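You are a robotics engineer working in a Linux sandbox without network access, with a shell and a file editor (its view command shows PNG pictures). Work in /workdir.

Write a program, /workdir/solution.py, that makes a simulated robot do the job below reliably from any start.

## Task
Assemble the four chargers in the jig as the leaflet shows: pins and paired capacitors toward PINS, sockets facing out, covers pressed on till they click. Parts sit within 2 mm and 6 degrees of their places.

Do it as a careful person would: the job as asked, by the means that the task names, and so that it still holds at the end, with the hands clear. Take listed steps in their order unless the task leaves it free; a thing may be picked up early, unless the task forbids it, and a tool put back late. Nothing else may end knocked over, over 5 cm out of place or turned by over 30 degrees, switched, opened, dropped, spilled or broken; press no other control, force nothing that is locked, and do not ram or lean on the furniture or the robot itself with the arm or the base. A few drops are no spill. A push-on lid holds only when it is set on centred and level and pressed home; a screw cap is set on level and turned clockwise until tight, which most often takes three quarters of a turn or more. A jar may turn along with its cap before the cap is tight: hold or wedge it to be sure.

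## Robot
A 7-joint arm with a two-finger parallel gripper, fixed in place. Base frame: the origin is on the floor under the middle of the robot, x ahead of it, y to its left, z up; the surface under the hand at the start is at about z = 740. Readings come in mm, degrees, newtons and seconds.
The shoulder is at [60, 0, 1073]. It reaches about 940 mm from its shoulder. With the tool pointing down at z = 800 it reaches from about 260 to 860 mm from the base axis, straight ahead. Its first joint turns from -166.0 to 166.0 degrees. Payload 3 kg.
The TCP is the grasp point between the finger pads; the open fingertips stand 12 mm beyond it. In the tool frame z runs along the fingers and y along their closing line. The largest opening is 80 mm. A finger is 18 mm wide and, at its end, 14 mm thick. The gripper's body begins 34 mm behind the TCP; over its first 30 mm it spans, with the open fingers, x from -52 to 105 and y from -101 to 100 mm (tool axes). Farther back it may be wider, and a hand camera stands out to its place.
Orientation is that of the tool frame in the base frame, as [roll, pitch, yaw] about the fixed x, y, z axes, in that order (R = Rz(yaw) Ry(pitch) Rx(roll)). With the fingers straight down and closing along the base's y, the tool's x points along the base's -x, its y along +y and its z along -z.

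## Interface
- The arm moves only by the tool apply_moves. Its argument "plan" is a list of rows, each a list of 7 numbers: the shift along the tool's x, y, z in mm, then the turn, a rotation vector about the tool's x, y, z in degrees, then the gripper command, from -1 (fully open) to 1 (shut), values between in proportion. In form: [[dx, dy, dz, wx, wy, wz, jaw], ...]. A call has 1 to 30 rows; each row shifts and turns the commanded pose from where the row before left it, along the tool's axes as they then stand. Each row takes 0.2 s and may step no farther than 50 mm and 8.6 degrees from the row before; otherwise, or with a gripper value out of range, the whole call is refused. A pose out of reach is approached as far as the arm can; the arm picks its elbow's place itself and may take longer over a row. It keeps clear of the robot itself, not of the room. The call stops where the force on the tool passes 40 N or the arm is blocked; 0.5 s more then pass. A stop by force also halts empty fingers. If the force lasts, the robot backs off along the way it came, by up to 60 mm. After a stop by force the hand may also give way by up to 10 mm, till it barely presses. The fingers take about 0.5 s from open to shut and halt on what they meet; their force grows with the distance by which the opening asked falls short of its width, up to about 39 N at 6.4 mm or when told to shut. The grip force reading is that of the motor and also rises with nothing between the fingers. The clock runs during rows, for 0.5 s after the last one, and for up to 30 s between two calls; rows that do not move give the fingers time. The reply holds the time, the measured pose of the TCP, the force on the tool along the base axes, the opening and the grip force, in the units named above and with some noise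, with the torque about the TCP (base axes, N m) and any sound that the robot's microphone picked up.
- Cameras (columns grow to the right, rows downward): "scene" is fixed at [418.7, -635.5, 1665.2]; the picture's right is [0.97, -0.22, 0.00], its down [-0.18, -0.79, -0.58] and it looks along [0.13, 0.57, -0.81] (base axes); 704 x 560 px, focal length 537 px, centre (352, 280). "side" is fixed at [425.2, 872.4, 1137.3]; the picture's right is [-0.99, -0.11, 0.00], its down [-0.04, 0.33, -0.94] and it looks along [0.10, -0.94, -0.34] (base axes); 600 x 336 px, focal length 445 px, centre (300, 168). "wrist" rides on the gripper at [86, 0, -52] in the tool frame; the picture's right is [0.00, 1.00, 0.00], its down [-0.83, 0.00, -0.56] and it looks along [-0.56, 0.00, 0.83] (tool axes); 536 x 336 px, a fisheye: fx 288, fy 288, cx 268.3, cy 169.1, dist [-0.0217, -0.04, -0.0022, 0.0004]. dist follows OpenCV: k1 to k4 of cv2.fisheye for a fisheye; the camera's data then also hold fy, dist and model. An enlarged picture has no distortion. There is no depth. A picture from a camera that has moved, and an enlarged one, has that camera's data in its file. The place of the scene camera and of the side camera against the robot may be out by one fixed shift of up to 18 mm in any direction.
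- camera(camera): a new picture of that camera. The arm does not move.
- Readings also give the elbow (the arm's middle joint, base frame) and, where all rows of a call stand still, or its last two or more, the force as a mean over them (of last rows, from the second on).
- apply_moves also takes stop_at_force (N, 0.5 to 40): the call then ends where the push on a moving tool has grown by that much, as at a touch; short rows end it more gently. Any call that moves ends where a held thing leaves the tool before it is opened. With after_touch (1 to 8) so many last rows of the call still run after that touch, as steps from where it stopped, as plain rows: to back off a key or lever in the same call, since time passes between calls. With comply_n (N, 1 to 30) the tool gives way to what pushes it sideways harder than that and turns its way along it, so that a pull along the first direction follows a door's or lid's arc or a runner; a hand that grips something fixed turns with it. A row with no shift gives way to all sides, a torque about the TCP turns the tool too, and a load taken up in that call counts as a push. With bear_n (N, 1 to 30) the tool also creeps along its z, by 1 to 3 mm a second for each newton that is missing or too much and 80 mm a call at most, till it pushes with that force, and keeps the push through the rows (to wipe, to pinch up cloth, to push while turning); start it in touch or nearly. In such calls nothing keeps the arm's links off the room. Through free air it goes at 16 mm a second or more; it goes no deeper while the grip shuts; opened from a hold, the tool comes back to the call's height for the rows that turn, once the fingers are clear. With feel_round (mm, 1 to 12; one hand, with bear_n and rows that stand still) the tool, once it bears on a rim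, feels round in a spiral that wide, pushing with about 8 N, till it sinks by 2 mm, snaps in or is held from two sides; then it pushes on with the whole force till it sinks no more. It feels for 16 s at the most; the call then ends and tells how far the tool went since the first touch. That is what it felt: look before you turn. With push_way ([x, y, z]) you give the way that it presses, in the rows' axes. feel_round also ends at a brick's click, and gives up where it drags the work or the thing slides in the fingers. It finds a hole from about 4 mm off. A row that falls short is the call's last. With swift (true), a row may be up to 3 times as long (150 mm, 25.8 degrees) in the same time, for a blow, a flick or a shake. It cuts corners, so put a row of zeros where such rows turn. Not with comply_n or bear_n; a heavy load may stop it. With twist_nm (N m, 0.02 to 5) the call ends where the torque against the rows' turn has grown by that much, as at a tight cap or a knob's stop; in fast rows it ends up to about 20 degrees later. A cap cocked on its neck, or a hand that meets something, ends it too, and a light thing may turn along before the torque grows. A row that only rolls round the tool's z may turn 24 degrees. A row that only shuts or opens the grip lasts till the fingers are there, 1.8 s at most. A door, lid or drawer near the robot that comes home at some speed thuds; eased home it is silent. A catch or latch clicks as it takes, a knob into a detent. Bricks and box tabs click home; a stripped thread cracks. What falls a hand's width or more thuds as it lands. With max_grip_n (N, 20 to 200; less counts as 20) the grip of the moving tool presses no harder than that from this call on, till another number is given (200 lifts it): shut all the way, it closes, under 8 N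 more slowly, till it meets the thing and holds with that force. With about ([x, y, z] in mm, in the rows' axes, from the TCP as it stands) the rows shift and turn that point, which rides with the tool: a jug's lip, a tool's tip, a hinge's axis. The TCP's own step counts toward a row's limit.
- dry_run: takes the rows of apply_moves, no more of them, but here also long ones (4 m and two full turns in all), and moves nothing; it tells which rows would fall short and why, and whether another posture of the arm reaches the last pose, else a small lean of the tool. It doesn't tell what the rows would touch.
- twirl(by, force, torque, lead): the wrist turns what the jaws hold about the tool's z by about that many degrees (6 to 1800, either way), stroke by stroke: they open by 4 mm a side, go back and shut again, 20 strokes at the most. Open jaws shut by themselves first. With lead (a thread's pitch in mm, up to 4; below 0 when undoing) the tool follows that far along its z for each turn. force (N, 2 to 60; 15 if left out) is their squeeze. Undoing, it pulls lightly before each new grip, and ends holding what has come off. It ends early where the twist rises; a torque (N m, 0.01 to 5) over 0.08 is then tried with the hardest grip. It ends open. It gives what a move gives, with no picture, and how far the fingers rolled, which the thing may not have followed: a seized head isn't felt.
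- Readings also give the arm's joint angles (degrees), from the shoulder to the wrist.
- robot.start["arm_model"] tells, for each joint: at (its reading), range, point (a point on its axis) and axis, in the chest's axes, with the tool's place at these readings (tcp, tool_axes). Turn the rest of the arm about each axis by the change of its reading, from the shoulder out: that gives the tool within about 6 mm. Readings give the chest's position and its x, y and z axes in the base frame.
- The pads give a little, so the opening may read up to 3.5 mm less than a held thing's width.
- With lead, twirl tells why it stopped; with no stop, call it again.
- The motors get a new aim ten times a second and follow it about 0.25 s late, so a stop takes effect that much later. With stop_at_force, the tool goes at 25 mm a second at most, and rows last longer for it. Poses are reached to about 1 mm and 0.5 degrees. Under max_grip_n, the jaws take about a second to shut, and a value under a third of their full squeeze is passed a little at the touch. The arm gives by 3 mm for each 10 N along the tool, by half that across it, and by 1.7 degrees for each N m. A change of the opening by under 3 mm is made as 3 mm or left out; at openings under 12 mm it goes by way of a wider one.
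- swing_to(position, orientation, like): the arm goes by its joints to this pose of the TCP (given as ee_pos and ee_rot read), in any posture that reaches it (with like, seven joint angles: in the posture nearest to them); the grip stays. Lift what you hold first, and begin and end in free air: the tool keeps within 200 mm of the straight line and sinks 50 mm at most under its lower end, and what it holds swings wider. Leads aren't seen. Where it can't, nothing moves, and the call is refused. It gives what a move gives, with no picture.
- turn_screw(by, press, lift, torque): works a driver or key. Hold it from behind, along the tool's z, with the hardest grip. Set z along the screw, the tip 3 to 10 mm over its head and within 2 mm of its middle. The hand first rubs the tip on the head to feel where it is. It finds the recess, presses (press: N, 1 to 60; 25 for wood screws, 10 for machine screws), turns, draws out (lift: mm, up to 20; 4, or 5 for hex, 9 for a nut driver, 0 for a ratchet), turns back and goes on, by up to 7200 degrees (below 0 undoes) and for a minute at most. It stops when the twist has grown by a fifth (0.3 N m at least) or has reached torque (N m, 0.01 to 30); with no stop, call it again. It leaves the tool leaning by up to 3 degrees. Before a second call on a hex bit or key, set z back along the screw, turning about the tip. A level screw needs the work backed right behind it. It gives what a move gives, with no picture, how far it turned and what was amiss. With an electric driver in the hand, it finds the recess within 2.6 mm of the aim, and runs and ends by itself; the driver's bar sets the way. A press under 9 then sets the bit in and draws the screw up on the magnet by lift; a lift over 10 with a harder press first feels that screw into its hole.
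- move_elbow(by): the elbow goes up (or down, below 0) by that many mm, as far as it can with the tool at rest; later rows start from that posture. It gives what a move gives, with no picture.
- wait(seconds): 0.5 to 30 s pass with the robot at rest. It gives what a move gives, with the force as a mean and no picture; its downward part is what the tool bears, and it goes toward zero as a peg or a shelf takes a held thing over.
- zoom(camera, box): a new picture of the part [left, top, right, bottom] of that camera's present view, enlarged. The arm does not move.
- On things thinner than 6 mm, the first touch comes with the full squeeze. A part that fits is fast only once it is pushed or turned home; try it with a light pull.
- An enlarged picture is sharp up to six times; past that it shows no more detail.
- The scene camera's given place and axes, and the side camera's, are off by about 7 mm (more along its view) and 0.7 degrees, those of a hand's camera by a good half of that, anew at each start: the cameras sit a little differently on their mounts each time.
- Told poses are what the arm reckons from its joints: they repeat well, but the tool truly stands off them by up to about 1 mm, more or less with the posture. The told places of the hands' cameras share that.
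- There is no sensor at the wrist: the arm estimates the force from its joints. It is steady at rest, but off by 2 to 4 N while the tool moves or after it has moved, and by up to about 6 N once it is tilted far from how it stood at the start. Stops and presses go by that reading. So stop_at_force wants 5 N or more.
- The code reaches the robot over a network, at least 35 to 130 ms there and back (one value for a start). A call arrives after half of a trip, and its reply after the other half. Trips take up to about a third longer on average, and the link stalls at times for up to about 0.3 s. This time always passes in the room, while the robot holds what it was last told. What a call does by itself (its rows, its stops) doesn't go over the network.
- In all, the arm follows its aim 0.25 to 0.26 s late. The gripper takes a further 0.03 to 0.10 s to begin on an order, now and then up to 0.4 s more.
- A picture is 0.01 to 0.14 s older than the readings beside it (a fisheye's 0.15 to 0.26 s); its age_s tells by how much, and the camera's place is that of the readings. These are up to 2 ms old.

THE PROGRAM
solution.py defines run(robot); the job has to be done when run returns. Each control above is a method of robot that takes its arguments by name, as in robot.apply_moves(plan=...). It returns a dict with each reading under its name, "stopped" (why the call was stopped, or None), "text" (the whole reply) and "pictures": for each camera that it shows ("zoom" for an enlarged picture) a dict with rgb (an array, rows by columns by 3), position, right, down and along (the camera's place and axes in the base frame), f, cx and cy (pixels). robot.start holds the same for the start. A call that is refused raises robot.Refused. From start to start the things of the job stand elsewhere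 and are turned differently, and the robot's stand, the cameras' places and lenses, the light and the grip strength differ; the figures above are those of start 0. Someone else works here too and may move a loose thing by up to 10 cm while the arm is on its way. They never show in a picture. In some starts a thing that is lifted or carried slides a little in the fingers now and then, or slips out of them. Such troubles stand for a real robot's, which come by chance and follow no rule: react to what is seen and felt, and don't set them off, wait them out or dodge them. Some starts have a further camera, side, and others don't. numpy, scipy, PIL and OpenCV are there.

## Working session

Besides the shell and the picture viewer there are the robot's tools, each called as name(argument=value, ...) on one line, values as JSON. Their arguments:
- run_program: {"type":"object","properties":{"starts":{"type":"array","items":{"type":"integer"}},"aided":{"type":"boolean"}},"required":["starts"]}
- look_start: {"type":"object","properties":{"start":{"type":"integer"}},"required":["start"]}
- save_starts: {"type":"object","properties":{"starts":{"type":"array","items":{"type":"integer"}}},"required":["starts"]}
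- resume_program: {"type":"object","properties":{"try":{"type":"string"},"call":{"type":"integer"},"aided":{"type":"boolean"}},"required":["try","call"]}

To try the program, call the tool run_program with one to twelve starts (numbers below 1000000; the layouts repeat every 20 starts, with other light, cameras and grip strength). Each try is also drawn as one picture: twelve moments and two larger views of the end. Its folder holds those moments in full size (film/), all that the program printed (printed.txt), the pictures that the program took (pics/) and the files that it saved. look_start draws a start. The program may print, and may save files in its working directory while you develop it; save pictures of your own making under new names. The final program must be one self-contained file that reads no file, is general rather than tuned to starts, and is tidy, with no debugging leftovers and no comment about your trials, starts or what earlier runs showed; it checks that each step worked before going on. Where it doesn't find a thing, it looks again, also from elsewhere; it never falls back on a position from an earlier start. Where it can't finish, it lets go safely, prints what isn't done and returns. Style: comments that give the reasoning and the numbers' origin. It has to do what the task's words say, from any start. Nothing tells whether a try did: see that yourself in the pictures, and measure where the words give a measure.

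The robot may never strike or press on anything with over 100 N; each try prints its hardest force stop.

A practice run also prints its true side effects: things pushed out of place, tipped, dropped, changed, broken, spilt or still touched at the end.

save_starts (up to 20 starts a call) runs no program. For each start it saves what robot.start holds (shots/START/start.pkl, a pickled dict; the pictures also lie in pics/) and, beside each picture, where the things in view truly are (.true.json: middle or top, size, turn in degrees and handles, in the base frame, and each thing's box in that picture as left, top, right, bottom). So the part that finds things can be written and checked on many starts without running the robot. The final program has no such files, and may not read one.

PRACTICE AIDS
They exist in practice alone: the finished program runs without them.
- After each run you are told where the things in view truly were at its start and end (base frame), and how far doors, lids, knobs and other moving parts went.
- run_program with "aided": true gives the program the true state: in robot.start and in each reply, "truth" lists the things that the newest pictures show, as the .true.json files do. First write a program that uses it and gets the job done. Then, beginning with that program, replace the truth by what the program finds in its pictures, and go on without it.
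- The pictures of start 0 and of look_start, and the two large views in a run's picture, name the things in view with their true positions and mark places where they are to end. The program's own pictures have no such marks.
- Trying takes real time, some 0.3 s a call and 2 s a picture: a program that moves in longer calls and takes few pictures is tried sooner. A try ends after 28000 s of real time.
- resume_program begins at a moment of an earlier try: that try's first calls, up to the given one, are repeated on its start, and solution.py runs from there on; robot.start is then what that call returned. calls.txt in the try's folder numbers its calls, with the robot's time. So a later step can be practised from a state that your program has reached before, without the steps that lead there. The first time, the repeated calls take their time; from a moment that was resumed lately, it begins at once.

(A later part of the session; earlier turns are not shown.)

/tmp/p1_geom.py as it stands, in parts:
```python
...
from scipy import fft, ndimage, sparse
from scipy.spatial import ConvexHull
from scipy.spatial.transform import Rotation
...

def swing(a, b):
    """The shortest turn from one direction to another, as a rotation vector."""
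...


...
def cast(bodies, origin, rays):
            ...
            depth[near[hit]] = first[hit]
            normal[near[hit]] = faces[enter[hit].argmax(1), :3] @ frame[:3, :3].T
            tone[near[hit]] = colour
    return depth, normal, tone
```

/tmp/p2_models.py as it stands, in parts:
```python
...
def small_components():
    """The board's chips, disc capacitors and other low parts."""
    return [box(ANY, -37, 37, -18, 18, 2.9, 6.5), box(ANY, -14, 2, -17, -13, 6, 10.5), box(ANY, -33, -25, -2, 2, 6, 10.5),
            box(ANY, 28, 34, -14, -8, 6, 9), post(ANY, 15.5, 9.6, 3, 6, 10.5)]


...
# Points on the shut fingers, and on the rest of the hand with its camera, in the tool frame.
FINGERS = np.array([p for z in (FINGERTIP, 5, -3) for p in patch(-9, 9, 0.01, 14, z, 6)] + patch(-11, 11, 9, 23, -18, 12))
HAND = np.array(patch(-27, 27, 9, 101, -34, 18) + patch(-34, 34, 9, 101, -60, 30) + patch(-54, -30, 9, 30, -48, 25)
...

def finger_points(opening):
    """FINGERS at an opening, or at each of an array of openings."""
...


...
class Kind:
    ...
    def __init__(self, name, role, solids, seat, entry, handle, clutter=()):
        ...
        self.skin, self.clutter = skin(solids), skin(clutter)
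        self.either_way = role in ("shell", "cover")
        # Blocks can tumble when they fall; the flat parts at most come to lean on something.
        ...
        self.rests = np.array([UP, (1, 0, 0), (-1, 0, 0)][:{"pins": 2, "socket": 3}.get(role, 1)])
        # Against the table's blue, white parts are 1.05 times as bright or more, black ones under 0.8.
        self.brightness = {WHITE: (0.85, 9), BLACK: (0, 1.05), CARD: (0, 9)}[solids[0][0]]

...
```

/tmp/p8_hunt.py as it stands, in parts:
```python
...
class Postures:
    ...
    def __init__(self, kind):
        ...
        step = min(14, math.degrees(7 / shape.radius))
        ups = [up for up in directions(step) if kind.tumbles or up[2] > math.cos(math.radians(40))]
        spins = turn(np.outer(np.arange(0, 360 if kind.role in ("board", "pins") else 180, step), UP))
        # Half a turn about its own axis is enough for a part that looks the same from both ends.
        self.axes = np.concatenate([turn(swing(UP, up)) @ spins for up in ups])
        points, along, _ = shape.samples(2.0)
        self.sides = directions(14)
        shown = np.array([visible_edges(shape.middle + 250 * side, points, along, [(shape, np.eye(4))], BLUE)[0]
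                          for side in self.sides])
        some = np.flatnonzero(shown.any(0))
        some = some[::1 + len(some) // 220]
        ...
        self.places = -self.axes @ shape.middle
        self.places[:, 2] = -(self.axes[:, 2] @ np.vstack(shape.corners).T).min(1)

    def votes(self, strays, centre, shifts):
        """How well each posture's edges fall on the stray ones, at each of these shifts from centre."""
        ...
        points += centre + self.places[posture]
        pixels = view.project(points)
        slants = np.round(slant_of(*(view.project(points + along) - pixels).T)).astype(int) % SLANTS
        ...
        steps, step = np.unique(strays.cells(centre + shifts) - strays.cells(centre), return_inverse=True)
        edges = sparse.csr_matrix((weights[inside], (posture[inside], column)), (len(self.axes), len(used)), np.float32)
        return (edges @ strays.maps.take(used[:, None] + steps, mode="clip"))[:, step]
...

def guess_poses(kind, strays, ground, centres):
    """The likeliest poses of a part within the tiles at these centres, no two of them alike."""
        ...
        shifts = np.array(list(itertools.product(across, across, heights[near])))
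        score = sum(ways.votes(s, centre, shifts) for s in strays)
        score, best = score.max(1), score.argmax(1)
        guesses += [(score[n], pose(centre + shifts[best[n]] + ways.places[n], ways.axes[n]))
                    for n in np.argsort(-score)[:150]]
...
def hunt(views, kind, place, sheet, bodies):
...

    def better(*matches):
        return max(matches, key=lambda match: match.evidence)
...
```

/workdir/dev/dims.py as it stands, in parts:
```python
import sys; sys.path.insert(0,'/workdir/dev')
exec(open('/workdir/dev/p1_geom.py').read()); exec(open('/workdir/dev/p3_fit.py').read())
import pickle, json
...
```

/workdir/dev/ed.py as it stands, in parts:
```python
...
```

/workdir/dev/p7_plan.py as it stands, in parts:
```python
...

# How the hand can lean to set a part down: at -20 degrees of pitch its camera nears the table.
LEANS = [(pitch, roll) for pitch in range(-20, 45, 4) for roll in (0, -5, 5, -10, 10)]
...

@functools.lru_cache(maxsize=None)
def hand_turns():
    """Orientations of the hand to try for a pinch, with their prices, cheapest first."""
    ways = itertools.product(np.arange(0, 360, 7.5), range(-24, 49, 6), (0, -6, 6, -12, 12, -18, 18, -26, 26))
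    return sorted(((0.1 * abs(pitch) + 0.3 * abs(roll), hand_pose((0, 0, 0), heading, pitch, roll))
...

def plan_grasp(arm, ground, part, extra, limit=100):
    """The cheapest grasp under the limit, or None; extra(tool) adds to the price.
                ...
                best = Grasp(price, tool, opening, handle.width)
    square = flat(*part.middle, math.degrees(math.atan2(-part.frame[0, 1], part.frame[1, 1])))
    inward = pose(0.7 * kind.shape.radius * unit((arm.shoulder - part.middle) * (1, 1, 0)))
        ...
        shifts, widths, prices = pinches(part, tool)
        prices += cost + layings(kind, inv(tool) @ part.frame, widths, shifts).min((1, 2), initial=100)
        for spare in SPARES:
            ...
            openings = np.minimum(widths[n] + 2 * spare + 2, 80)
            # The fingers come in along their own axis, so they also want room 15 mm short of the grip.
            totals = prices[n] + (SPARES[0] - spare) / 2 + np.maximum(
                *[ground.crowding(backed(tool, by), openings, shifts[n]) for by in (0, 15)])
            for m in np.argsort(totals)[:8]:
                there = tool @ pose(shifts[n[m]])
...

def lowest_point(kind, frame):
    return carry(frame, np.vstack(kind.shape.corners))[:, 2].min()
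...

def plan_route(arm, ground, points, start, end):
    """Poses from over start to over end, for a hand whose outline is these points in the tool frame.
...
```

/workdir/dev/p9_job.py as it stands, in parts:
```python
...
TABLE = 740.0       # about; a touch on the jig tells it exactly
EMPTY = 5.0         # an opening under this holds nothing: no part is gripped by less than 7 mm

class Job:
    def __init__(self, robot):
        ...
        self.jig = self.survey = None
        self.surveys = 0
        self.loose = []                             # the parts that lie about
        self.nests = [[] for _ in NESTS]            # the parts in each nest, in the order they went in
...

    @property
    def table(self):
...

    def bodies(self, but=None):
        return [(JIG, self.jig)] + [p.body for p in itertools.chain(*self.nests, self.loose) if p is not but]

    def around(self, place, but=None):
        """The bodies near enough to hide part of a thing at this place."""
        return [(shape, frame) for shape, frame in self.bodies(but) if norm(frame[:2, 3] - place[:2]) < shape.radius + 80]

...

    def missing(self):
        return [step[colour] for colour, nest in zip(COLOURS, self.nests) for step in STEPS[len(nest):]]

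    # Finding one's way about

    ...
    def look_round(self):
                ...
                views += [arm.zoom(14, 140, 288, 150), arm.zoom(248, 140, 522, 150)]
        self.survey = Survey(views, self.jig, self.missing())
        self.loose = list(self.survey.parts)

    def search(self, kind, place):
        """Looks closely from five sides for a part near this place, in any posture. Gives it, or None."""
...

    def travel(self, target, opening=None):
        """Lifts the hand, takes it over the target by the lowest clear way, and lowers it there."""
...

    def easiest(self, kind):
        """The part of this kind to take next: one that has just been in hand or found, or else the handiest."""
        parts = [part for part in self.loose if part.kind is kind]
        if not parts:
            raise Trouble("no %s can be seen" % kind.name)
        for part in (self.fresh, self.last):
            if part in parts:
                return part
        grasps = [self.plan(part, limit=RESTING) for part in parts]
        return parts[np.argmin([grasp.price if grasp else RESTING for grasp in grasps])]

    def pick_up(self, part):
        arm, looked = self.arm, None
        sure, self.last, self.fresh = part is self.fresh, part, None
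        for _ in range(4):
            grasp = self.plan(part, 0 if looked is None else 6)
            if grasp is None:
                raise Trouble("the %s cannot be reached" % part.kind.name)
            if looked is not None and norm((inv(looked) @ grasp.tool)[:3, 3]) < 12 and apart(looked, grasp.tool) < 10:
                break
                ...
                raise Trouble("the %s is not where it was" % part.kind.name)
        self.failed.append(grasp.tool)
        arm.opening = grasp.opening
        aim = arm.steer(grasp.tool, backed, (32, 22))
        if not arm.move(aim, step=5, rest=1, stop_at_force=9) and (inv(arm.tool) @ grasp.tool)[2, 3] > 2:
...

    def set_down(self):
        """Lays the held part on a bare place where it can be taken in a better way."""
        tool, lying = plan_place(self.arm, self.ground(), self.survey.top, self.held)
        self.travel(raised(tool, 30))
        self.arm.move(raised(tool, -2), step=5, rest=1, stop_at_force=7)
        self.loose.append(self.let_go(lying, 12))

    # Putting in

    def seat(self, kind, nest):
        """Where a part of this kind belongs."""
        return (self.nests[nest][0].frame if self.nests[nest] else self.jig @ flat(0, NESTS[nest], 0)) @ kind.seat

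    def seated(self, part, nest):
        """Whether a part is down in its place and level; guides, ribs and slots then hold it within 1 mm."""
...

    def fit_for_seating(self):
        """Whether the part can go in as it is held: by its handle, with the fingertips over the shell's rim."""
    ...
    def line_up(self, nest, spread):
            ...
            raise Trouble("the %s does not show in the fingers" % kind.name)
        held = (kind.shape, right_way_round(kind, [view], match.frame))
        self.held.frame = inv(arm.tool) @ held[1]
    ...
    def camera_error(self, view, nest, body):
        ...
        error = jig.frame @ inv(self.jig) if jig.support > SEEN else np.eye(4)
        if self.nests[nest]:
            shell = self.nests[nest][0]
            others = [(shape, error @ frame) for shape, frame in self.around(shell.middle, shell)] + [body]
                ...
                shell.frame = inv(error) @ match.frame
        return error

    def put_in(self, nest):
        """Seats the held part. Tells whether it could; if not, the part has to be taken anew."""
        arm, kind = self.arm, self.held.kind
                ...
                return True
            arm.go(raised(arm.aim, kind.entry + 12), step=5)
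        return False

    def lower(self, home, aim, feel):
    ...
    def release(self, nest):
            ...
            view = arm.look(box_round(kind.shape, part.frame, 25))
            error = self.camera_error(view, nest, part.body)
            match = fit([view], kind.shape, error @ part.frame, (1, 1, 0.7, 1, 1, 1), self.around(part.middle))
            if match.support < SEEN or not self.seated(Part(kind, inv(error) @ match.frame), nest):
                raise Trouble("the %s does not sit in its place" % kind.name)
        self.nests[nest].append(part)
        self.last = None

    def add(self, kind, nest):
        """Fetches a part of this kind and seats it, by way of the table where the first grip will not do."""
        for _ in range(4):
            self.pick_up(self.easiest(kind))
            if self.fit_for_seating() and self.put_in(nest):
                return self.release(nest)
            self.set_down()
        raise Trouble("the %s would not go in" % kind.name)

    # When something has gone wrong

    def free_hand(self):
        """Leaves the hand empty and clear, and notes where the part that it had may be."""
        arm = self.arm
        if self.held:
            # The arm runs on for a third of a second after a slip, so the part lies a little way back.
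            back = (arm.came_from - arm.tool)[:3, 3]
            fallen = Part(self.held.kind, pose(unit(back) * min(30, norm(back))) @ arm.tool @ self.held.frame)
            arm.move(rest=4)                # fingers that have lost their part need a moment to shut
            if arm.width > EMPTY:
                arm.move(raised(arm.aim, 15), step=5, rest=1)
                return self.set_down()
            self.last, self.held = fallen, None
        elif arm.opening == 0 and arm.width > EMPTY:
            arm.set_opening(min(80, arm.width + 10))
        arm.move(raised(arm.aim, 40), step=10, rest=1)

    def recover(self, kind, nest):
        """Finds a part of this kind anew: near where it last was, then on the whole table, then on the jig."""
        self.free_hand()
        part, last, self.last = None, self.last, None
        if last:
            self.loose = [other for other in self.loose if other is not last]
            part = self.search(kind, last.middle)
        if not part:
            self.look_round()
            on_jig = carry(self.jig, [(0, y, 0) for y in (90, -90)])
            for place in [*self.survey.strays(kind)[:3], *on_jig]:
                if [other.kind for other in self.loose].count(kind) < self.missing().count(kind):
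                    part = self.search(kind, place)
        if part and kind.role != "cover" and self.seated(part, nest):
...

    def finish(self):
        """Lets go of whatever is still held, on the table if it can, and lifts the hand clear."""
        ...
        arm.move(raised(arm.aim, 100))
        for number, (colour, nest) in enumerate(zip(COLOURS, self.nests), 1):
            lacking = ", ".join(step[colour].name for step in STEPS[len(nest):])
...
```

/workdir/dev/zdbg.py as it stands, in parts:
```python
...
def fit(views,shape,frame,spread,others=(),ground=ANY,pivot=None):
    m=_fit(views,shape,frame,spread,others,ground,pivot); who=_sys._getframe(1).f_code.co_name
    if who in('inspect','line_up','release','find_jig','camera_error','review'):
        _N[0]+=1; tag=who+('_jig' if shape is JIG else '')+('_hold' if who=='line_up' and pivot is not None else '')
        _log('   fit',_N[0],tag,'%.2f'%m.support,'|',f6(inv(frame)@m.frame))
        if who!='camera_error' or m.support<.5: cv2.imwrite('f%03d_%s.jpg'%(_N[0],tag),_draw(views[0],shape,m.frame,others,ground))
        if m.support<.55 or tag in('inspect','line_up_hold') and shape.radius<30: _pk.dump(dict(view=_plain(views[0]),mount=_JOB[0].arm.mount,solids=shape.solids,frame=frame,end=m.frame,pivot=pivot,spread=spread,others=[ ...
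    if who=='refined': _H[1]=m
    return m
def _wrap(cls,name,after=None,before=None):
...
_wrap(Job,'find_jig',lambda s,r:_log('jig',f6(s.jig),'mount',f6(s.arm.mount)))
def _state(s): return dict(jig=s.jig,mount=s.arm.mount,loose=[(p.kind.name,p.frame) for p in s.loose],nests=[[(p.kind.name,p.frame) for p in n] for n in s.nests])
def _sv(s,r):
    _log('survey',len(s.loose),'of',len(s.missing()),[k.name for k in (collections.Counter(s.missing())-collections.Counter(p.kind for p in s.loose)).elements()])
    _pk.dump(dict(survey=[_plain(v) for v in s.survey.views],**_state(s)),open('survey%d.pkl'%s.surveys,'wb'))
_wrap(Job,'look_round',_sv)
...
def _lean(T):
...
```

```bash
cd /workdir/dev; mkdir -p v026; cp p[1-9]_*.py zdbg.py zdrop.py v026/; cat > e1.py <<'EOF'
from ed import *
sub('p1_geom.py','from scipy.spatial import ConvexHull','from scipy.spatial import ConvexHull, cKDTree')
sub('p1_geom.py','''            normal[near[hit]] = faces[enter[hit].argmax(1), :3] @ frame[:3, :3].T
            tone[near[hit]] = colour
''','''            face = faces[enter[hit].argmax(1), :3]
            normal[near[hit]] = face @ frame[:3, :3].T
            # An underside lies in shadow or, as on a board, has another colour.
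            tone[near[hit]] = np.where(face[:, 2:] < -0.9, ANY, colour)
''')
sub('p1_geom.py','''def swing(a, b):''','''def between(a, b):
    """The angles between unit vectors."""
    return np.degrees(np.arccos(np.clip(np.sum(a * b, axis=-1), -1, 1)))


def swing(a, b):''')
sub('p2_models.py','''    """The board's chips, disc capacitors and other low parts."""
    return [box(ANY, -37, 37, -18, 18, 2.9, 6.5), box(ANY, -14, 2, -17, -13, 6, 10.5), box(ANY, -33, -25, -2, 2, 6, 10.5),
            box(ANY, 28, 34, -14, -8, 6, 9), post(ANY, 15.5, 9.6, 3, 6, 10.5)]''','''    """The board's chips, disc capacitors and other low parts, and the solder joints that it stands on."""
    return [box(ANY, -37, 37, -18, 18, 2.9, 6.5), box(ANY, -14, 2, -17, -13, 6, 10.5), box(ANY, -33, -25, -2, 2, 6, 10.5),
            box(ANY, 28, 34, -14, -8, 6, 9), post(ANY, 15.5, 9.6, 3, 6, 10.5), box(ANY, -34, 34, -15, 15, 0, 1.6)]''')
between('p2_models.py','FINGERS = np.array(','def finger_points','''FINGERS = np.array(patch(-9, 9, 0.01, 14, FINGERTIP, 3.5) + patch(-9, 9, 0.01, 14, 5, 6) + patch(-9, 9, 0.01, 14, -3, 6)
                   + patch(-11, 11, 9, 23, -18, 12))
HAND = np.array(patch(-27, 27, 9, 101, -34, 18) + patch(-34, 34, 9, 101, -60, 30) + patch(-54, -30, 9, 30, -48, 25)
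                + patch(72, 112, 0, 16, -40, 20) + patch(40, 112, 0, 16, -75, 25)
                + [point for z in (-110, -165, -220) for point in patch(-55, 55, 25, 55, z, 60)])


''')
between('p2_models.py','        self.either_way = role','        # Against the table','''        whole = np.vstack(self.shape.corners + [rings.reshape(-1, 3) for _, rings in clutter])
        self.hull = whole[ConvexHull(whole).vertices]
        self.either_way = role in ("shell", "cover")
''')
between('p7_plan.py','# How the hand can lean','@functools.lru_cache(maxsize=None)\ndef hand_turns','''SPHERE = cKDTree(directions(3))


@functools.lru_cache(maxsize=None)
def rests(kind):
    """For a part let go with each direction of SPHERE pointing up: which is up once it lies, and a price."""
    faces = ConvexHull(kind.hull - kind.skin.mean(0)).equations
    rest = SPHERE.data
    for _ in range(12):
        # It rolls onto the face that is under its middle, and on from there till it stays.
        rest = -faces[(rest @ faces[:, :3].T / faces[:, 3]).argmax(1), :3]
    # Each quarter turn from upright takes another pinch to undo. Where its weight lies is only known
    # roughly, so the worst of the 19 nearest directions counts, which are within 7 degrees.
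    wrong = (2 * RESTING * between(rest, UP) / 90)[SPHERE.query(SPHERE.data, 19)[1]].max(1)
    return rest, wrong + kind.shape.radius * np.interp(between(rest, SPHERE.data), (0, 30, 90), (0, 1 / 4, 1 / 3))


# How the hand can lean: at -24 degrees of pitch its camera nears the table, at 26 of roll its side.
ROLLS = (0, -6, 6, -12, 12, -18, 18, -26, 26)
LEANS = np.array([(pitch, roll) for pitch in range(-24, 97, 4) for roll in ROLLS if pitch < 50 or abs(roll) < 15])
LEAN_UPS = np.array([hand_pose((0, 0, 0), 0, *lean)[2, :3] for lean in LEANS])
FINGERS_LOW, HAND_LOW = [(points @ LEAN_UPS.T).min(0) for points in (FINGERS, HAND)]


def layings(kind, frame, width, shifts=np.zeros(3)):
    """Prices of setting a part down by each of LEANS.

    frame is its pose in the tool's; with shifts of the tool there is a row for each.
    """
    price = rests(kind)[1][SPHERE.query(LEAN_UPS @ frame[:3, :3])[1]] + abs(LEANS) @ (0.05, 0.2)
    # Where the opened fingers or the hand reach lower than the part, it has that far to fall.
    lowest = np.minimum(FINGERS_LOW - np.multiply.outer(width / 2 + 4, abs(LEAN_UPS[:, 1])), HAND_LOW - 6)
    fall = (carry(frame, kind.hull) @ LEAN_UPS.T).min(0) - (shifts @ LEAN_UPS.T + lowest)
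    return price + np.interp(fall, (-1, 3, 12, 40), (0, 3, 20, 100))


''')
sub('p7_plan.py','range(-24, 49, 6), (0, -6, 6, -12, 12, -18, 18, -26, 26))','range(-24, 49, 6), ROLLS)')
sub('p7_plan.py','''def plan_grasp(arm''','''def squared(frame, place):
    """A level pose at this place whose y runs along the frame's."""
    return flat(*place, math.degrees(math.atan2(-frame[0, 1], frame[1, 1])))


def plan_grasp(arm''')
sub('p7_plan.py','square = flat(*part.middle, math.degrees(math.atan2(-part.frame[0, 1], part.frame[1, 1])))','square = squared(part.frame, part.middle)')
sub('p7_plan.py','.min((1, 2), initial=100)','.min(1)')
sub('p7_plan.py','''            # The fingers come in along their own axis, so they also want room 15 mm short of the grip.
            totals = prices[n] + (SPARES[0] - spare) / 2 + np.maximum(
                *[ground.crowding(backed(tool, by), openings, shifts[n]) for by in (0, 15)])
''','''            # The fingers want room on their way in, at the grip, and as they shut.
            totals = prices[n] + (SPARES[0] - spare) / 2 + np.max(
                [ground.crowding(backed(tool, by), gap, shifts[n]) for by, gap in ((15, openings), (0, openings), (0, widths[n]))], 0)
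''')
between('p7_plan.py','def lowest_point','def plan_route','''def laid(held, lean, opening):
    """For setting a part down at the origin with this lean: the tool's pose, and the part's once it lies."""
    kind, tool = held.kind, hand_pose((0, 0, 0), 0, *lean)
    frame = tool @ held.frame
    foot = min(carry(frame, kind.hull), key=lambda point: point[2])
    # It rolls about its lowest point.
    rest = rests(kind)[0][SPHERE.query(frame[2, :3])[1]]
    lying = pose(foot, turn(swing(frame[:3, :3] @ rest, UP))) @ pose(-foot) @ frame
    centre = carry(lying, kind.shape.middle) * (1, 1, 0)
    lowest = min(foot[2], carry(tool, finger_points(opening))[:, 2].min() - 1.5, carry(tool, HAND)[:, 2].min() - 7)
    return pose(-centre - lowest * UP) @ tool, pose(-centre - carry(lying, kind.hull)[:, 2].min() * UP) @ lying


def retakes(kind, lying):
    """Grasps by which a part that lies at the origin may be taken again."""
    if lying[2, 2] > 0.9:
        return [lying @ handle_grasp(kind.handle, side, 0) for side in (0, 180)]
    # One that is not yet upright is taken with the camera low on the side of its top, to be pitched up.
    tools = [squared(lying, 18 * UP) @ hand_pose((0, 0, 0), side, -18) for side in (0, 180)]
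    return [tool for tool in tools if tool[:3, 0] @ lying[:3, 2] > -0.5]


def plan_place(arm, ground, top, held):
    """Where on the table to let go of the held part: the tool's pose, and the part's once it has settled.

    There has to be room both for this grip and for the next one.
    """
    kind, sheet, opening = held.kind, ground.sheet, arm.width + 12
    room = np.minimum(ground.gaps[0], cv2.distanceTransform(top.astype(np.uint8), cv2.DIST_L2, 5) * sheet.cell)
    spots = []
    for row, column in np.argwhere(room[::8, ::8] > 0) * 8:
        spot = sheet.place((column, row))
        # 30 mm round the part let the fingers down; it is kept off the ends of the arm's reach.
        spots.append((np.interp(room[row, column] - kind.shape.radius, (-20, 0, 15, 30), (200, 60, 15, 0))
                      + np.interp(norm(spot[:2] - arm.shoulder[:2]), (280, 380, 660, 760), (100, 0, 0, 100))
                      + norm(spot[:2] - arm.tool[:2, 3]) / 100, spot))
    spots.sort(key=lambda spot: spot[0])
    prices, best, heading = layings(kind, held.frame, arm.width), (np.inf, None, None), arm.split(arm.tool)[5]
    # Few places suit a hand that is pitched far over, so the best of the gentler leans are tried as well.
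    for lean in sorted({np.where(LEANS[:, 0] <= most, prices, np.inf).argmin() for most in (44, 80, 96)}, key=prices.take):
        tool, lying = laid(held, LEANS[lean], opening)
        again = retakes(kind, lying)
        for (cost, spot), yaw in itertools.product(spots[:600], range(0, 360, 20)):
            price, place = prices[lean] + cost, flat(*spot, yaw)
            if price >= best[0]:
                break
            price += awkward(arm, ground, place @ tool) + abs(arm.split(place @ tool)[5] - heading) / 100
            if price < best[0]:
                price += ground.crowding(place @ tool, opening) + min(
                    awkward(arm, ground, place @ r) + ground.crowding(place @ r, kind.handle.width + 14) for r in again)
            if price < best[0]:
                best = price, place @ tool, place @ lying
    return best[1:]


''')
EOF
python3 e1.py; cat > t13.py <<'EOF'
from env import *
print(len(LEANS),len(FINGERS),len(HAND))
for k in ALL.values():
    r,p=rests(k); u,c=np.unique(r.round(2),axis=0,return_counts=True)
    print(k.name,k.skin.mean(0).round(1),len(k.hull),[(tuple(a.tolist()),int(100*b/len(r))) for a,b in zip(u,c)])
EOF
python3 t13.py
```

```text
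231 168 186
white shell [-0.   0.   4.7] 28 [((-1.0, 0.0, 0.0), 1), ((0.0, -1.0, 0.0), 8), ((0.0, -0.0, -1.0), 36), ((-0.0, -0.0, 1.0), 43), ((0.0, 1.0, 0.0), 8), ((1.0, 0.0, -0.0), 1)]
black shell [-0.   0.   4.7] 28 [((-1.0, 0.0, 0.0), 1), ((0.0, -1.0, 0.0), 8), ((0.0, -0.0, -1.0), 36), ((-0.0, -0.0, 1.0), 43), ((0.0, 1.0, 0.0), 8), ((1.0, 0.0, -0.0), 1)]
board [-1.6 -0.9  5.6] 38 [((-0.0, -0.0, 1.0), 42), ((0.0, 0.99, -0.16), 7), ((0.02, -0.01, -1.0), 47), ((0.99, 0.0, -0.15), 1)]
flat pin block [ 1.  -0.   8.3] 32 [((-1.0, -0.0, 0.0), 1), ((-0.53, -0.85, 0.0), 6), ((-0.53, 0.85, -0.0), 6), ((-0.0, -1.0, -0.0), 0), ((-0.0, -0.91, -0.42), 1), ((0.0, 0.0, -1.0), 24), ((0.0, 0.0, 1.0), 29), ((0.0, 0.91, -0.42), 1), ((-0.0, 1.0, -0.0), 0), ((1.0, -0.0, -0.0), 28)]
round pin block [11.1 -0.   7.5] 46 [((-1.0, -0.0, 0.0), 0), ((-0.25, 0.0, -0.97), 37), ((-0.16, -0.94, -0.32), 1), ((-0.16, 0.94, -0.32), 1), ((-0.1, -0.99, -0.0), 2), ((-0.1, 0.99, 0.0), 2), ((-0.01, 0.0, 1.0), 40), ((0.53, -0.85, -0.0), 1), ((0.53, 0.85, -0.0), 1), ((1.0, -0.0, -0.0), 10)]
white socket block [ 0.  -0.   7.9] 28 [((-1.0, -0.0, -0.0), 31), ((0.0, -1.0, 0.0), 0), ((-0.0, -0.91, -0.42), 1), ((0.0, -0.0, -1.0), 14), ((-0.0, -0.0, 1.0), 19), ((0.0, 0.91, -0.42), 1), ((0.0, 1.0, 0.0), 0), ((1.0, -0.0, 0.0), 31)]
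black socket block [ 0.  -0.   7.9] 28 [((-1.0, -0.0, -0.0), 31), ((0.0, -1.0, 0.0), 0), ((-0.0, -0.91, -0.42), 1), ((0.0, -0.0, -1.0), 14), ((-0.0, -0.0, 1.0), 19), ((0.0, 0.91, -0.42), 1), ((0.0, 1.0, 0.0), 0), ((1.0, -0.0, 0.0), 31)]
white cover [-0.5  0.6  9.8] 44 [((-1.0, 0.0, -0.0), 1), ((0.0, -1.0, 0.0), 6), ((-0.0, 0.0, -1.0), 44), ((-0.0, -0.0, 1.0), 41), ((-0.0, 1.0, -0.0), 5), ((1.0, -0.0, 0.0), 1)]
black cover [-0.5  0.6  9.8] 44 [((-1.0, 0.0, -0.0), 1), ((0.0, -1.0, 0.0), 6), ((-0.0, 0.0, -1.0), 44), ((-0.0, -0.0, 1.0), 41), ((-0.0, 1.0, -0.0), 5), ((1.0, -0.0, 0.0), 1)]
```

```bash
cd /workdir/dev; nproc; free -g | head -2; ls /workdir/runs/*/hunt*.pkl | wc -l; cat > e2.py <<'EOF'
from ed import *
sub('p8_hunt.py','''        ups = [up for up in directions(step) if kind.tumbles or up[2] > math.cos(math.radians(40))]
        spins = turn(np.outer(np.arange(0, 360 if kind.role in ("board", "pins") else 180, step), UP))
        # Half a turn about its own axis is enough for a part that looks the same from both ends.
        self.axes = np.concatenate([turn(swing(UP, up)) @ spins for up in ups])
''','''        # Half a turn about its own axis is enough for a part that looks the same from both ends.
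        spins = turn(np.outer(np.arange(0, 360 if kind.role in ("board", "pins") else 180, step), UP))
        # Parts mostly lie flat, so those postures come first.
        ups = sorted(directions(step), key=lambda up: -abs(up[2]))
        self.axes = np.concatenate([turn(swing(UP, up)) @ spins for up in ups])
        self.batches = np.array_split(np.arange(len(self.axes)), len(self.axes) // 6000 + 1)
''')
sub('p8_hunt.py','''-(self.axes[:, 2] @ np.vstack(shape.corners).T).min(1)''','''-(self.axes[:, 2] @ kind.hull.T).min(1)''')
between('p8_hunt.py','    def votes(self','        pixels = view.project(points)','''    def votes(self, batch, strays, centre, shifts):
        """How well the edges of each posture in a batch fall on the stray ones, at each of these shifts from centre."""
        view, axes = strays.view, self.axes[batch]
        posture, point = np.nonzero(self.shown[(unit(view.place - centre) @ axes @ self.sides.T).argmax(1)])
        weights = 1 / np.sqrt(np.bincount(posture)[posture])
        points, along = [np.einsum("nij,nj->ni", axes[posture], v[point]) for v in (self.points, self.along)]
        points += centre + self.places[batch][posture]
''')
sub('p8_hunt.py','(len(self.axes), len(used))','(len(axes), len(used))')
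sub('p8_hunt.py','def guess_poses(kind, strays, ground, centres):','def guess_poses(kind, batch, strays, ground, centres):')
sub('p8_hunt.py','ways.votes(s, centre, shifts)','ways.votes(batch, s, centre, shifts)')
sub('p8_hunt.py','ways.places[n], ways.axes[n]','ways.places[batch[n]], ways.axes[batch[n]]')
between('p8_hunt.py','    def better(*matches):',None,'''    def best_of(matches):
        return max([best, *matches], key=lambda match: match.evidence)

    # Turned over, a part has nearly the same outline, so each way up is tried from the same place.
    core = pose(shape.middle * UP)
    flips = [core @ pose(axes=turn(180 * axis)) @ inv(core) for axis in np.eye(3)]
    # Farther tiles and steeper postures are only searched while nothing convincing has turned up.
    tiles = place + TILE * np.pad(sorted(itertools.product(range(-3, 4), repeat=2), key=norm), ((0, 0), (0, 1)))
    best = Match(None, 0.0, -np.inf)
    for batch, centres in itertools.product(postures(kind).batches, (tiles[:9], tiles[9:37])):
        before, best = best, best_of(map(refined, guess_poses(kind, batch, strays, ground, centres)))
        if best is not before:
            best = best_of(refined(best.frame @ flip) for flip in flips)
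            best = best_of([refined(best.frame, (0.7, 0.7, 0.7, 1.5, 1.5, 1.5))])
        if best.support > 0.65:
            break
    # Among so many postures some fit by chance, with up to 0.5 support; the true one has 0.6 or more.
    return right_way_round(kind, views, best.frame) if best.support > 0.53 else None
''')
EOF
python3 e2.py; cat > t14.py <<'EOF'
import os; os.environ['OMP_NUM_THREADS']='1'; os.environ['OPENBLAS_NUM_THREADS']='1'
from th import *
import env
from multiprocessing import Pool
cv2.setNumThreads(1)
def one(f):
    D,V,kind,sheet,B=loadh(f); t=time.time(); F=hunt(V,kind,D['at'][:3,3],sheet,B); t=time.time()-t; O=D['found']
    s=lambda F:'none' if F is None else '%.2f up %s'%(fit(V,kind.shape,F,(.3,)*6,B,BLUE).support,F[2,:3].round(1))
    same=(F is None and O is None) or (F is not None and O is not None and norm(carry(F,kind.shape.middle)-carry(O,kind.shape.middle))<2 and min(apart(F,O@flat(0,0,0,y)) for y in (0,180*kind.either_way))<5)
    print(f.split('/')[-2][-8:],f.split('/')[-1][4:-4],kind.name,len(V),'%.0fs'%t,'same' if same else 'DIFF old '+s(O)+' new',s(F),flush=True)
    pickle.dump(F,open(f[:-4]+'.new','wb'))
if __name__=='__main__':
    fs=[f for a in sys.argv[1:] for f in sorted(glob.glob('/workdir/runs/%s*/hunt%s.pkl'%tuple(a.split(':'))))]
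    with Pool(int(os.environ.get('P',4))) as p: p.map(one,fs,1)
EOF
timeout 560 python3 t14.py 026_start111:6 026_start113:2 026_start115:12 026_start115:29
```

```text
2
               total        used        free      shared  buff/cache   available
Mem:               3           0           3           0           0           3
124
start115 12 white socket block 5 34s same 0.86 up [-0.   0.5 -0.9]
start111 6 board 5 44s DIFF old 0.49 up [-0.2  0.   1. ] new 0.86 up [-0. -0. -1.]
start113 2 white shell 5 48s same 0.74 up [0.  0.3 0.9]
start115 29 black cover 4 107s DIFF old none new 0.77 up [ 0.  0. -1.]
```

```bash
cd /workdir/dev; (P=2 python3 t14.py '02:*' > t14.log 2>&1 &) ; sleep 1; cat > e3.py <<'EOF'
from ed import *
f='p9_job.py'
between(f,'        self.surveys = 0\n','    @property','''        self.surveys = self.searches = 0
        self.loose = []                             # the parts that lie about
        self.nests = [{} for _ in NESTS]            # the parts in each nest, by their roles
        self.held = None                            # the part in the fingers; its frame is in the tool's
        self.last = None                            # the part last reached for or let go of
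        self.fresh = None                           # a part that has just been measured from several sides
        self.lost = []                              # parts that are no longer where they last were
        self.shaken = set()                         # nests in which something may have been disturbed
        self.failed = []                            # grasps that went wrong in the present step
        self.unreachable = []                       # places where a part lay that no grasp would do for

''')
between(f,'    def bodies(self','    def around','''    def bodies(self, but=None):
        # What a shell holds goes along with it, should it leave its nest.
        seated = [part for nest in self.nests if "shell" in nest for part in nest.values()]
        return [(JIG, self.jig)] + [part.body for part in seated + self.loose if part is not but]

''')
between(f,'    def missing(self','    # Finding one','''    def due(self):
        """The kinds of part that are still to go in, each with its nest, in the leaflet's order."""
        return [(step[colour], nest) for step in STEPS for nest, colour in enumerate(COLOURS)
                if step[colour].role not in self.nests[nest]]

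    def nests_at(self, place, margin):
        """The nests whose shell would be within this margin of a place."""
        x, y, _ = carry(inv(self.jig), place)
        return {nest for nest, middle in enumerate(NESTS) if abs(x) < 52 + margin and abs(y - middle) < 23 + margin}

''')
sub(f,'self.survey = Survey(views, self.jig, self.missing())','self.survey = Survey(views, self.jig, [kind for kind, _ in self.due()])')
between(f,'    def search(self','    def travel','''    def look_at(self, spot, sides, reach):
        """Close views of all within reach of a spot, from those sides (heading, pitch) that have room for the hand."""
        arm, ground, views = self.arm, self.ground(), []
        for heading, pitch in sides:
            ways = [arm.viewing(spot, arm.bearing(spot) + share * heading, pitch + more, distance)
                    for share in (1, 0.7, 0.4) for distance in (220, 280) for more in (0, 20)]
            for tool in ways:
                if awkward(arm, ground, tool) + ground.crowding(raised(tool, -25), 0) < 4:
                    self.travel(tool, 0)
                    views.append(arm.look(spot + rect(-reach, reach, -reach, reach, 0)))
                    break
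        return views

    def search(self, kind, place):
        """Looks from five sides for a part near this place, in any posture. Tells whether it was found."""
        spot, aside = np.r_[place[:2], self.table + 10], (0, 20, -20)[self.searches % 3]
        self.searches += 1
        views = self.look_at(spot, [(aside + heading, pitch) for heading, pitch in SIDES], 100)
        frame = hunt(views, kind, spot, self.survey.sheet, self.bodies()) if len(views) > 1 else None
        if frame is None:
            return False
        part = Part(kind, frame)
        self.shaken |= self.nests_at(part.middle, kind.shape.radius)
        # It may have dropped into its place. That will not do for a cover, which has to be pressed home.
        for other, nest in self.due():
            if other is kind and kind.role != "cover" and self.seated(part, nest):
                self.nests[nest][kind.role] = part
                return True
        self.fresh = part
        self.loose.append(part)
        self.survey.explain(part)
        return True

    def search_everywhere(self, kind):
        """Surveys the table anew. While parts of this kind are short, it searches odd things on it, then the jig."""
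        self.look_round()
        for place in [*self.survey.strays(kind)[:3], *carry(self.jig, [(0, 90, 0), (0, -90, 0)])]:
            if sum(part.kind is kind for part in self.loose) < sum(other is kind for other, _ in self.due()):
                self.search(kind, place)

''')
sub(f,'''EMPTY = 5.0 ''','''SIDES = ((-90, 0), (0, 30), (0, -5), (90, 0), (180, 0))      # headings and pitches for looking all round a place
EMPTY = 5.0 ''')
between(f,'    def easiest(self','    def pick_up','''    def easiest(self, kind):
        """The part of this kind to take next: one that has just been in hand or found, or else the handiest."""
        def price(part):
            if any(norm(part.middle - place) < 20 for place in self.unreachable):
                return 100
            if part is self.fresh or part is self.last:
                return -1
            grasp = self.plan(part, limit=RESTING)
            return grasp.price if grasp else RESTING

        parts = [part for part in self.loose if part.kind is kind]
        if not parts:
            raise Trouble("no %s can be seen" % kind.name)
        return min(parts, key=price)

''')
sub(f,'''            if grasp is None:
                raise''','''            if grasp is None:
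                self.unreachable.append(part.middle)
                raise''')
sub(f,'''        self.failed.append(grasp.tool)
        arm.opening''','''        self.failed.append(grasp.tool)
        self.shaken |= self.nests_at(grasp.tool[:3, 3], 40)
        arm.opening''')
between(f,'    def set_down(self','    # Putting in','''    def set_down(self):
        """Lays the held part on a bare place where it can be taken in a better way."""
        arm = self.arm
        tool, lying = plan_place(arm, self.ground(), self.survey.top, self.held)
        self.travel(raised(tool, 30))
        arm.move(raised(tool, -2), step=5, rest=1, stop_at_force=7)
        topples = apart(arm.tool @ self.held.frame, lying) > 30
        self.loose.append(self.let_go(lying, 12))
        if topples or lying[2, 2] < 0.9:
            # How it has come to lie cannot be told from one side.
            self.lose_last()
            self.find_lost()

''')
sub(f,'''        return (self.nests[nest][0].frame if self.nests[nest] else self.jig @ flat(0, NESTS[nest], 0)) @ kind.seat
''','''        shell = self.nests[nest].get("shell")
        return (shell.frame if shell else self.jig @ flat(0, NESTS[nest], 0)) @ kind.seat
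''')
between(f,'        if self.nests[nest]:\n            shell','        return error','''        shell = self.nests[nest].get("shell")
        if shell:
            others = [(shape, error @ frame) for shape, frame in self.around(shell.middle, shell)] + [body]
            match = fit([view], shell.kind.shape, error @ shell.frame, (0.5, 0.5, 0.2, 0.01, 0.01, 0.4), others)
            if match.support < SEEN:
                raise Trouble("the shell does not show in its nest")
            shell.frame = inv(error) @ match.frame
''')
sub(f,'''            arm.go(raised(arm.aim, kind.entry + 12), step=5)
        return False
''','''            arm.go(raised(arm.aim, kind.entry + 12), step=5)
        raise Trouble("the %s does not go in" % kind.name)
''')
sub(f,'''"""Seats the held part. Tells whether it could; if not, the part has to be taken anew."""''','''"""Seats the held part and tells so, unless it turns out to be held in a way that will not do."""''')
sub(f,'        self.nests[nest].append(part)\n','        self.nests[nest][kind.role] = part\n')
between(f,'    def add(self','    def finish','''    def add(self, kind, nest):
        """Fetches a part of this kind and seats it, by way of the table where the first grip will not do."""
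        if not any(part.kind is kind for part in self.loose):
            self.search_everywhere(kind)
        for _ in range(5):
            if kind.role in self.nests[nest]:
                return
            self.pick_up(self.easiest(kind))
            if self.fit_for_seating() and self.put_in(nest):
                return self.release(nest)
            self.set_down()
        raise Trouble("no good grip on the %s was found" % kind.name)

    # When something has gone wrong

    def free_hand(self):
        """Leaves the hand empty and clear, and notes where the part that it had may be."""
        arm = self.arm
        if self.held:
            # The arm runs on for a third of a second after a slip, so the part lies a little way back.
            back = (arm.came_from - arm.tool)[:3, 3]
            fallen = Part(self.held.kind, pose(unit(back) * min(30, norm(back))) @ arm.tool @ self.held.frame)
            arm.move(rest=4)                # fingers that have lost their part need a moment to shut
            if arm.width > EMPTY:
                arm.move(raised(arm.aim, 15), step=5, rest=1)
                return self.set_down()
            self.last, self.held = fallen, None
        elif arm.opening == 0 and arm.width > EMPTY:
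            arm.set_opening(min(80, arm.width + 10))
        arm.move(raised(arm.aim, 40), step=10, rest=1)

    def lose_last(self):
        """Stops relying on where the part last dealt with lies."""
        if self.last:
            self.loose = [part for part in self.loose if part is not self.last]
            self.lost.append(self.last)
            self.last = None

    def find_lost(self):
        while self.lost:
            part = self.lost[-1]
            if not self.search(part.kind, part.middle):
                self.search_everywhere(part.kind)
            self.lost.pop()

    def review(self, nest):
        """Looks whether a nest still holds its parts, and takes the first that it doesn't for lost."""
        parts = self.nests[nest]
        if "shell" in parts:
            views = self.look_at(parts["shell"].middle, SIDES[::3], 70)
            # A cover hides what is under it, and would not have clicked on anything that stood proud.
            for part in [parts["shell"], parts["cover"]] if "cover" in parts else list(parts.values()):
                match = fit(views, *part.body, (1, 1, 0.7, 1, 1, 1), self.around(part.middle, part))
                if match.support < SEEN or not self.seated(Part(part.kind, match.frame), nest):
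                    print("Nest %d: the %s has left its place." % (nest + 1, part.kind.name))
                    self.lost.append(parts.pop(part.kind.role))
                    return
        self.shaken.remove(nest)

    def put_right(self):
        """Finds what is lost, and checks each shaken nest once nothing lies on it any more."""
        self.find_lost()
        for nest in sorted(self.shaken):
            if not any(nest in self.nests_at(part.middle, 15) for part in self.loose):
                self.review(nest)
                self.find_lost()

    def work(self):
        self.find_jig()
        self.look_round()
        failures, upset = collections.Counter(), False
        while True:
            # After eight failures a nest is left as it is, and the others go on.
            steps = [(kind, nest) for kind, nest in self.due() if max(failures[k, nest] for k in KINDS) < 8]
            if not steps:
                return
            kind, nest = steps[0]
            try:
                if upset:
                    self.free_hand()
                    self.lose_last()
                    upset = False
                else:
                    self.add(kind, nest)
                    self.failed, self.arm.bumped = [], False
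                self.put_right()
            except (Trouble, self.arm.robot.Refused) as trouble:
                print("Nest %d: %s." % (nest + 1, trouble))
                failures[kind, nest] += 1
                self.shaken |= self.nests_at(self.arm.tool[:3, 3], 40)
                upset = True

''')
between(f,'        for number, (colour, nest) in enumerate(zip','\n\ndef run','''        for nest in range(len(NESTS)):
            lacking = ", ".join(kind.name for kind, other in self.due() if other == nest)
            print("Nest %d: %s." % (nest + 1, "not done, it lacks " + lacking if lacking else "assembled"))
''')
EOF
python3 e3.py
```

```text
(no output)
```

```bash
cd /workdir/dev; cat > e4.py <<'EOF'
from ed import *
f='p9_job.py'
between(f,'            for tool in ways:','        return views','''            for tool in ways:
                if awkward(arm, ground, tool) + ground.crowding(raised(tool, -25), 0) < 4:
                    # A side that the arm does not get to after all is left out.
                    with contextlib.suppress(Trouble):
                        self.travel(tool, 0)
                        views.append(arm.look(spot + rect(-reach, reach, -reach, reach, 0)))
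                    break
''')
sub(f,'''                self.nests[nest][kind.role] = part
                return True''','''                self.nests[nest][kind.role] = Part(kind, self.seat(kind, nest))
                return True''')
between(f,'        held = (kind.shape, right_way','    def put_in','''        frame = right_way_round(kind, [view], match.frame)
        self.held.frame = inv(arm.tool) @ frame
        error, shell = self.align(view, (kind.shape, frame)), self.nests[nest].get("shell")
        if shell:
            others = self.around(shell.middle, shell) + [(kind.shape, inv(error) @ frame)]
            match = fit([view], *shell.body, (0.5, 0.5, 0.2, 0.01, 0.01, 0.4), others)
            if match.support < SEEN:
                raise Trouble("the shell does not show in its nest")
            shell.frame = match.frame
        return error @ self.seat(kind, nest) @ inv(self.held.frame)

    def align(self, view, body):
        """Corrects a view by the jig, which body partly hides in it, and gives how far off it had the jig.

        Parts are measured against the jig in the same picture, so the errors of arm and camera cancel.
        """
        jig = fit([view], JIG, self.jig, (1, 1, 0.5, 0.01, 0.01, 0.3), self.around(body[1][:3, 3])[1:] + [body], BLUE)
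        error = jig.frame @ inv(self.jig) if jig.support > SEEN else np.eye(4)
        view.frame = inv(error) @ view.frame
        return error

''')
between(f,'            error = self.camera_error(view, nest, part.body)','                raise Trouble("the %s does not sit','''            self.align(view, part.body)
            if not self.shows_seated([view], part, nest):
''')
sub(f,'''    def fit_for_seating(self):''','''    def shows_seated(self, views, part, nest):
        match = fit(views, *part.body, (1, 1, 0.7, 1, 1, 1), self.around(part.middle, part))
        return match.support > SEEN and self.seated(Part(part.kind, match.frame), nest)

    def fit_for_seating(self):''')
between(f,'    def find_lost(self','    def finish','''    def find_lost(self):
        while self.lost:
            part = self.lost.pop()
            if not self.search(part.kind, part.middle):
                self.search_everywhere(part.kind)

    def review(self, nest):
        """Looks whether a nest still holds its parts, and takes the first that is amiss for lost."""
        parts = self.nests[nest]
        views = self.look_at(parts["shell"].middle, SIDES[::3], 80)
        for view in views:
            self.align(view, parts["shell"].body)
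        for role, part in parts.items():
            if views and not self.shows_seated(views, part, nest):
                print("Nest %d: the %s has left its place." % (nest + 1, part.kind.name))
                return self.lost.append(parts.pop(role))
        self.shaken.remove(nest)

    def put_right(self):
        """Finds what is lost, and reviews each open charger that was shaken, once nothing lies on it."""
        self.find_lost()
        for nest in sorted(self.shaken):
            clear = not any(nest in self.nests_at(part.middle, 15) for part in self.loose)
            if clear and "shell" in self.nests[nest] and "cover" not in self.nests[nest]:
                self.review(nest)
                self.find_lost()

    def work(self):
        self.find_jig()
        self.look_round()
        failures, step, upset = collections.Counter(), None, False
        # The job has 20 steps; the other rounds are for those that have to be done again.
        for _ in range(80):
            try:
                if upset:
                    self.free_hand()
                    self.lose_last()
                self.put_right()
                # After eight failures at one step its nest is left as it is, and the others go on.
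                given_up = [nest for kind, nest in self.due() if failures[kind, nest] >= 8]
                step, upset = next(((kind, nest) for kind, nest in self.due() if nest not in given_up), None), False
                if step is None:
                    return
                self.add(*step)
                self.failed, self.arm.bumped = [], False
            except (Trouble, self.arm.robot.Refused) as trouble:
                print("Setback: %s." % trouble)
                failures[step] += 1
                self.shaken |= self.nests_at(self.arm.tool[:3, 3], 40)
                upset = True

''')
f='zdbg.py'
sub(f,"('inspect','line_up','release','find_jig','camera_error','review')","('inspect','line_up','shows_seated','find_jig','align')")
sub(f,"if who!='camera_error' or m.support<.5","if (who!='align' and tag!='line_up') or m.support<.5")
sub(f,"for p in n] for n in s.nests])","for p in n.values()] for n in s.nests if 'shell' in n])")
sub(f,"_log('survey',len(s.loose),'of',len(s.missing()),[k.name for k in (collections.Counter(s.missing())","_log('survey',len(s.loose),'of',len(s.due()),[k.name for k in (collections.Counter(k for k,_ in s.due())")
sub(f,"_wrap(Job,'persist',before=lambda s,k,n:_log('== ',k.name,n+1))",'''_GO=collections.Counter(); ABORT=6
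def _add(s,k,n):
    _GO[k,n]+=1; _log('== ',k.name,n+1)
    if _GO[k,n]>ABORT: _log('SAY ABORT'); raise SystemError('dev abort')
_wrap(Job,'add',before=_add)
_wrap(Job,'review',before=lambda s,n:_log('REVIEW',n+1))''')
sub(f,"_wrap(Job,'set_down',lambda s,r:_log(' SET DOWN',f6(s.last.frame),_lean(s.arm.tool)))",'''_pp=plan_place
def plan_place(*a):
    t=_time.time(); r=_pp(*a); _log(' SET DOWN',r[1][:3,3].round(),'up',r[1][2,:3].round(1),_lean(r[0]),'tcp z %.0f'%r[0][2,3],'%.0fs'%(_time.time()-t)); return r''')
sub(f,"    if who=='refined': _H[1]=m\n","")
sub(f,"'up',F[:3,2].round(2)),_H[1] and '%.2f'%_H[1].support,","'up',F[2,:3].round(2),'%.2f'%_fit(views,kind.shape,F,(.3,)*6,bodies,BLUE).support),")
EOF
python3 e4.py; sed -i "s/PINCH\\\\|HUNT/PINCH\\\\|SET DOWN\\\\|HUNT/" rep.sh; cat rep.sh; ./build.sh p[1-9]_*.py zdbg.py; python3 -m pyflakes ../solution.py 2>&1 | head; cat t14.log
```

```text
#!/bin/bash
# short report of runs: rep.sh 018
for d in /workdir/runs/$1*; do echo "## $(basename $d)"; grep -h 'SAY\|JAMMED\|  ! \|survey\|PINCH\|SET DOWN\|HUNT\|DROP' $d/log.txt | grep -v 'None snap\|assembled\|survey 20 of 20' | cut -c1-${2:-150}; awk '/ fit /{ if ($6+0<0.48 && $5!~/jig/ && $5!="line_up") print }' $d/log.txt | cut -c1-100; echo "   done: $(grep -c assembled $d/printed.txt)"; done
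python3.13: No module named pyflakes
_start64 2 black socket block 5 9s same 0.76 up [0. 0. 1.]
_start64 1 board 4 11s same 0.81 up [0. 0. 1.]
_start68 1 round pin block 4 9s same 0.72 up [-0.  0.  1.]
_start69 1 black socket block 4 18s same 0.75 up [0. 0. 1.]
_start69 2 black socket block 5 30s same none
_start69 3 black socket block 5 30s same none
start101 1 flat pin block 5 26s same 0.80 up [-0. -0.  1.]
start101 2 flat pin block 5 30s same 0.66 up [ 0.7  0.  -0.7]
```

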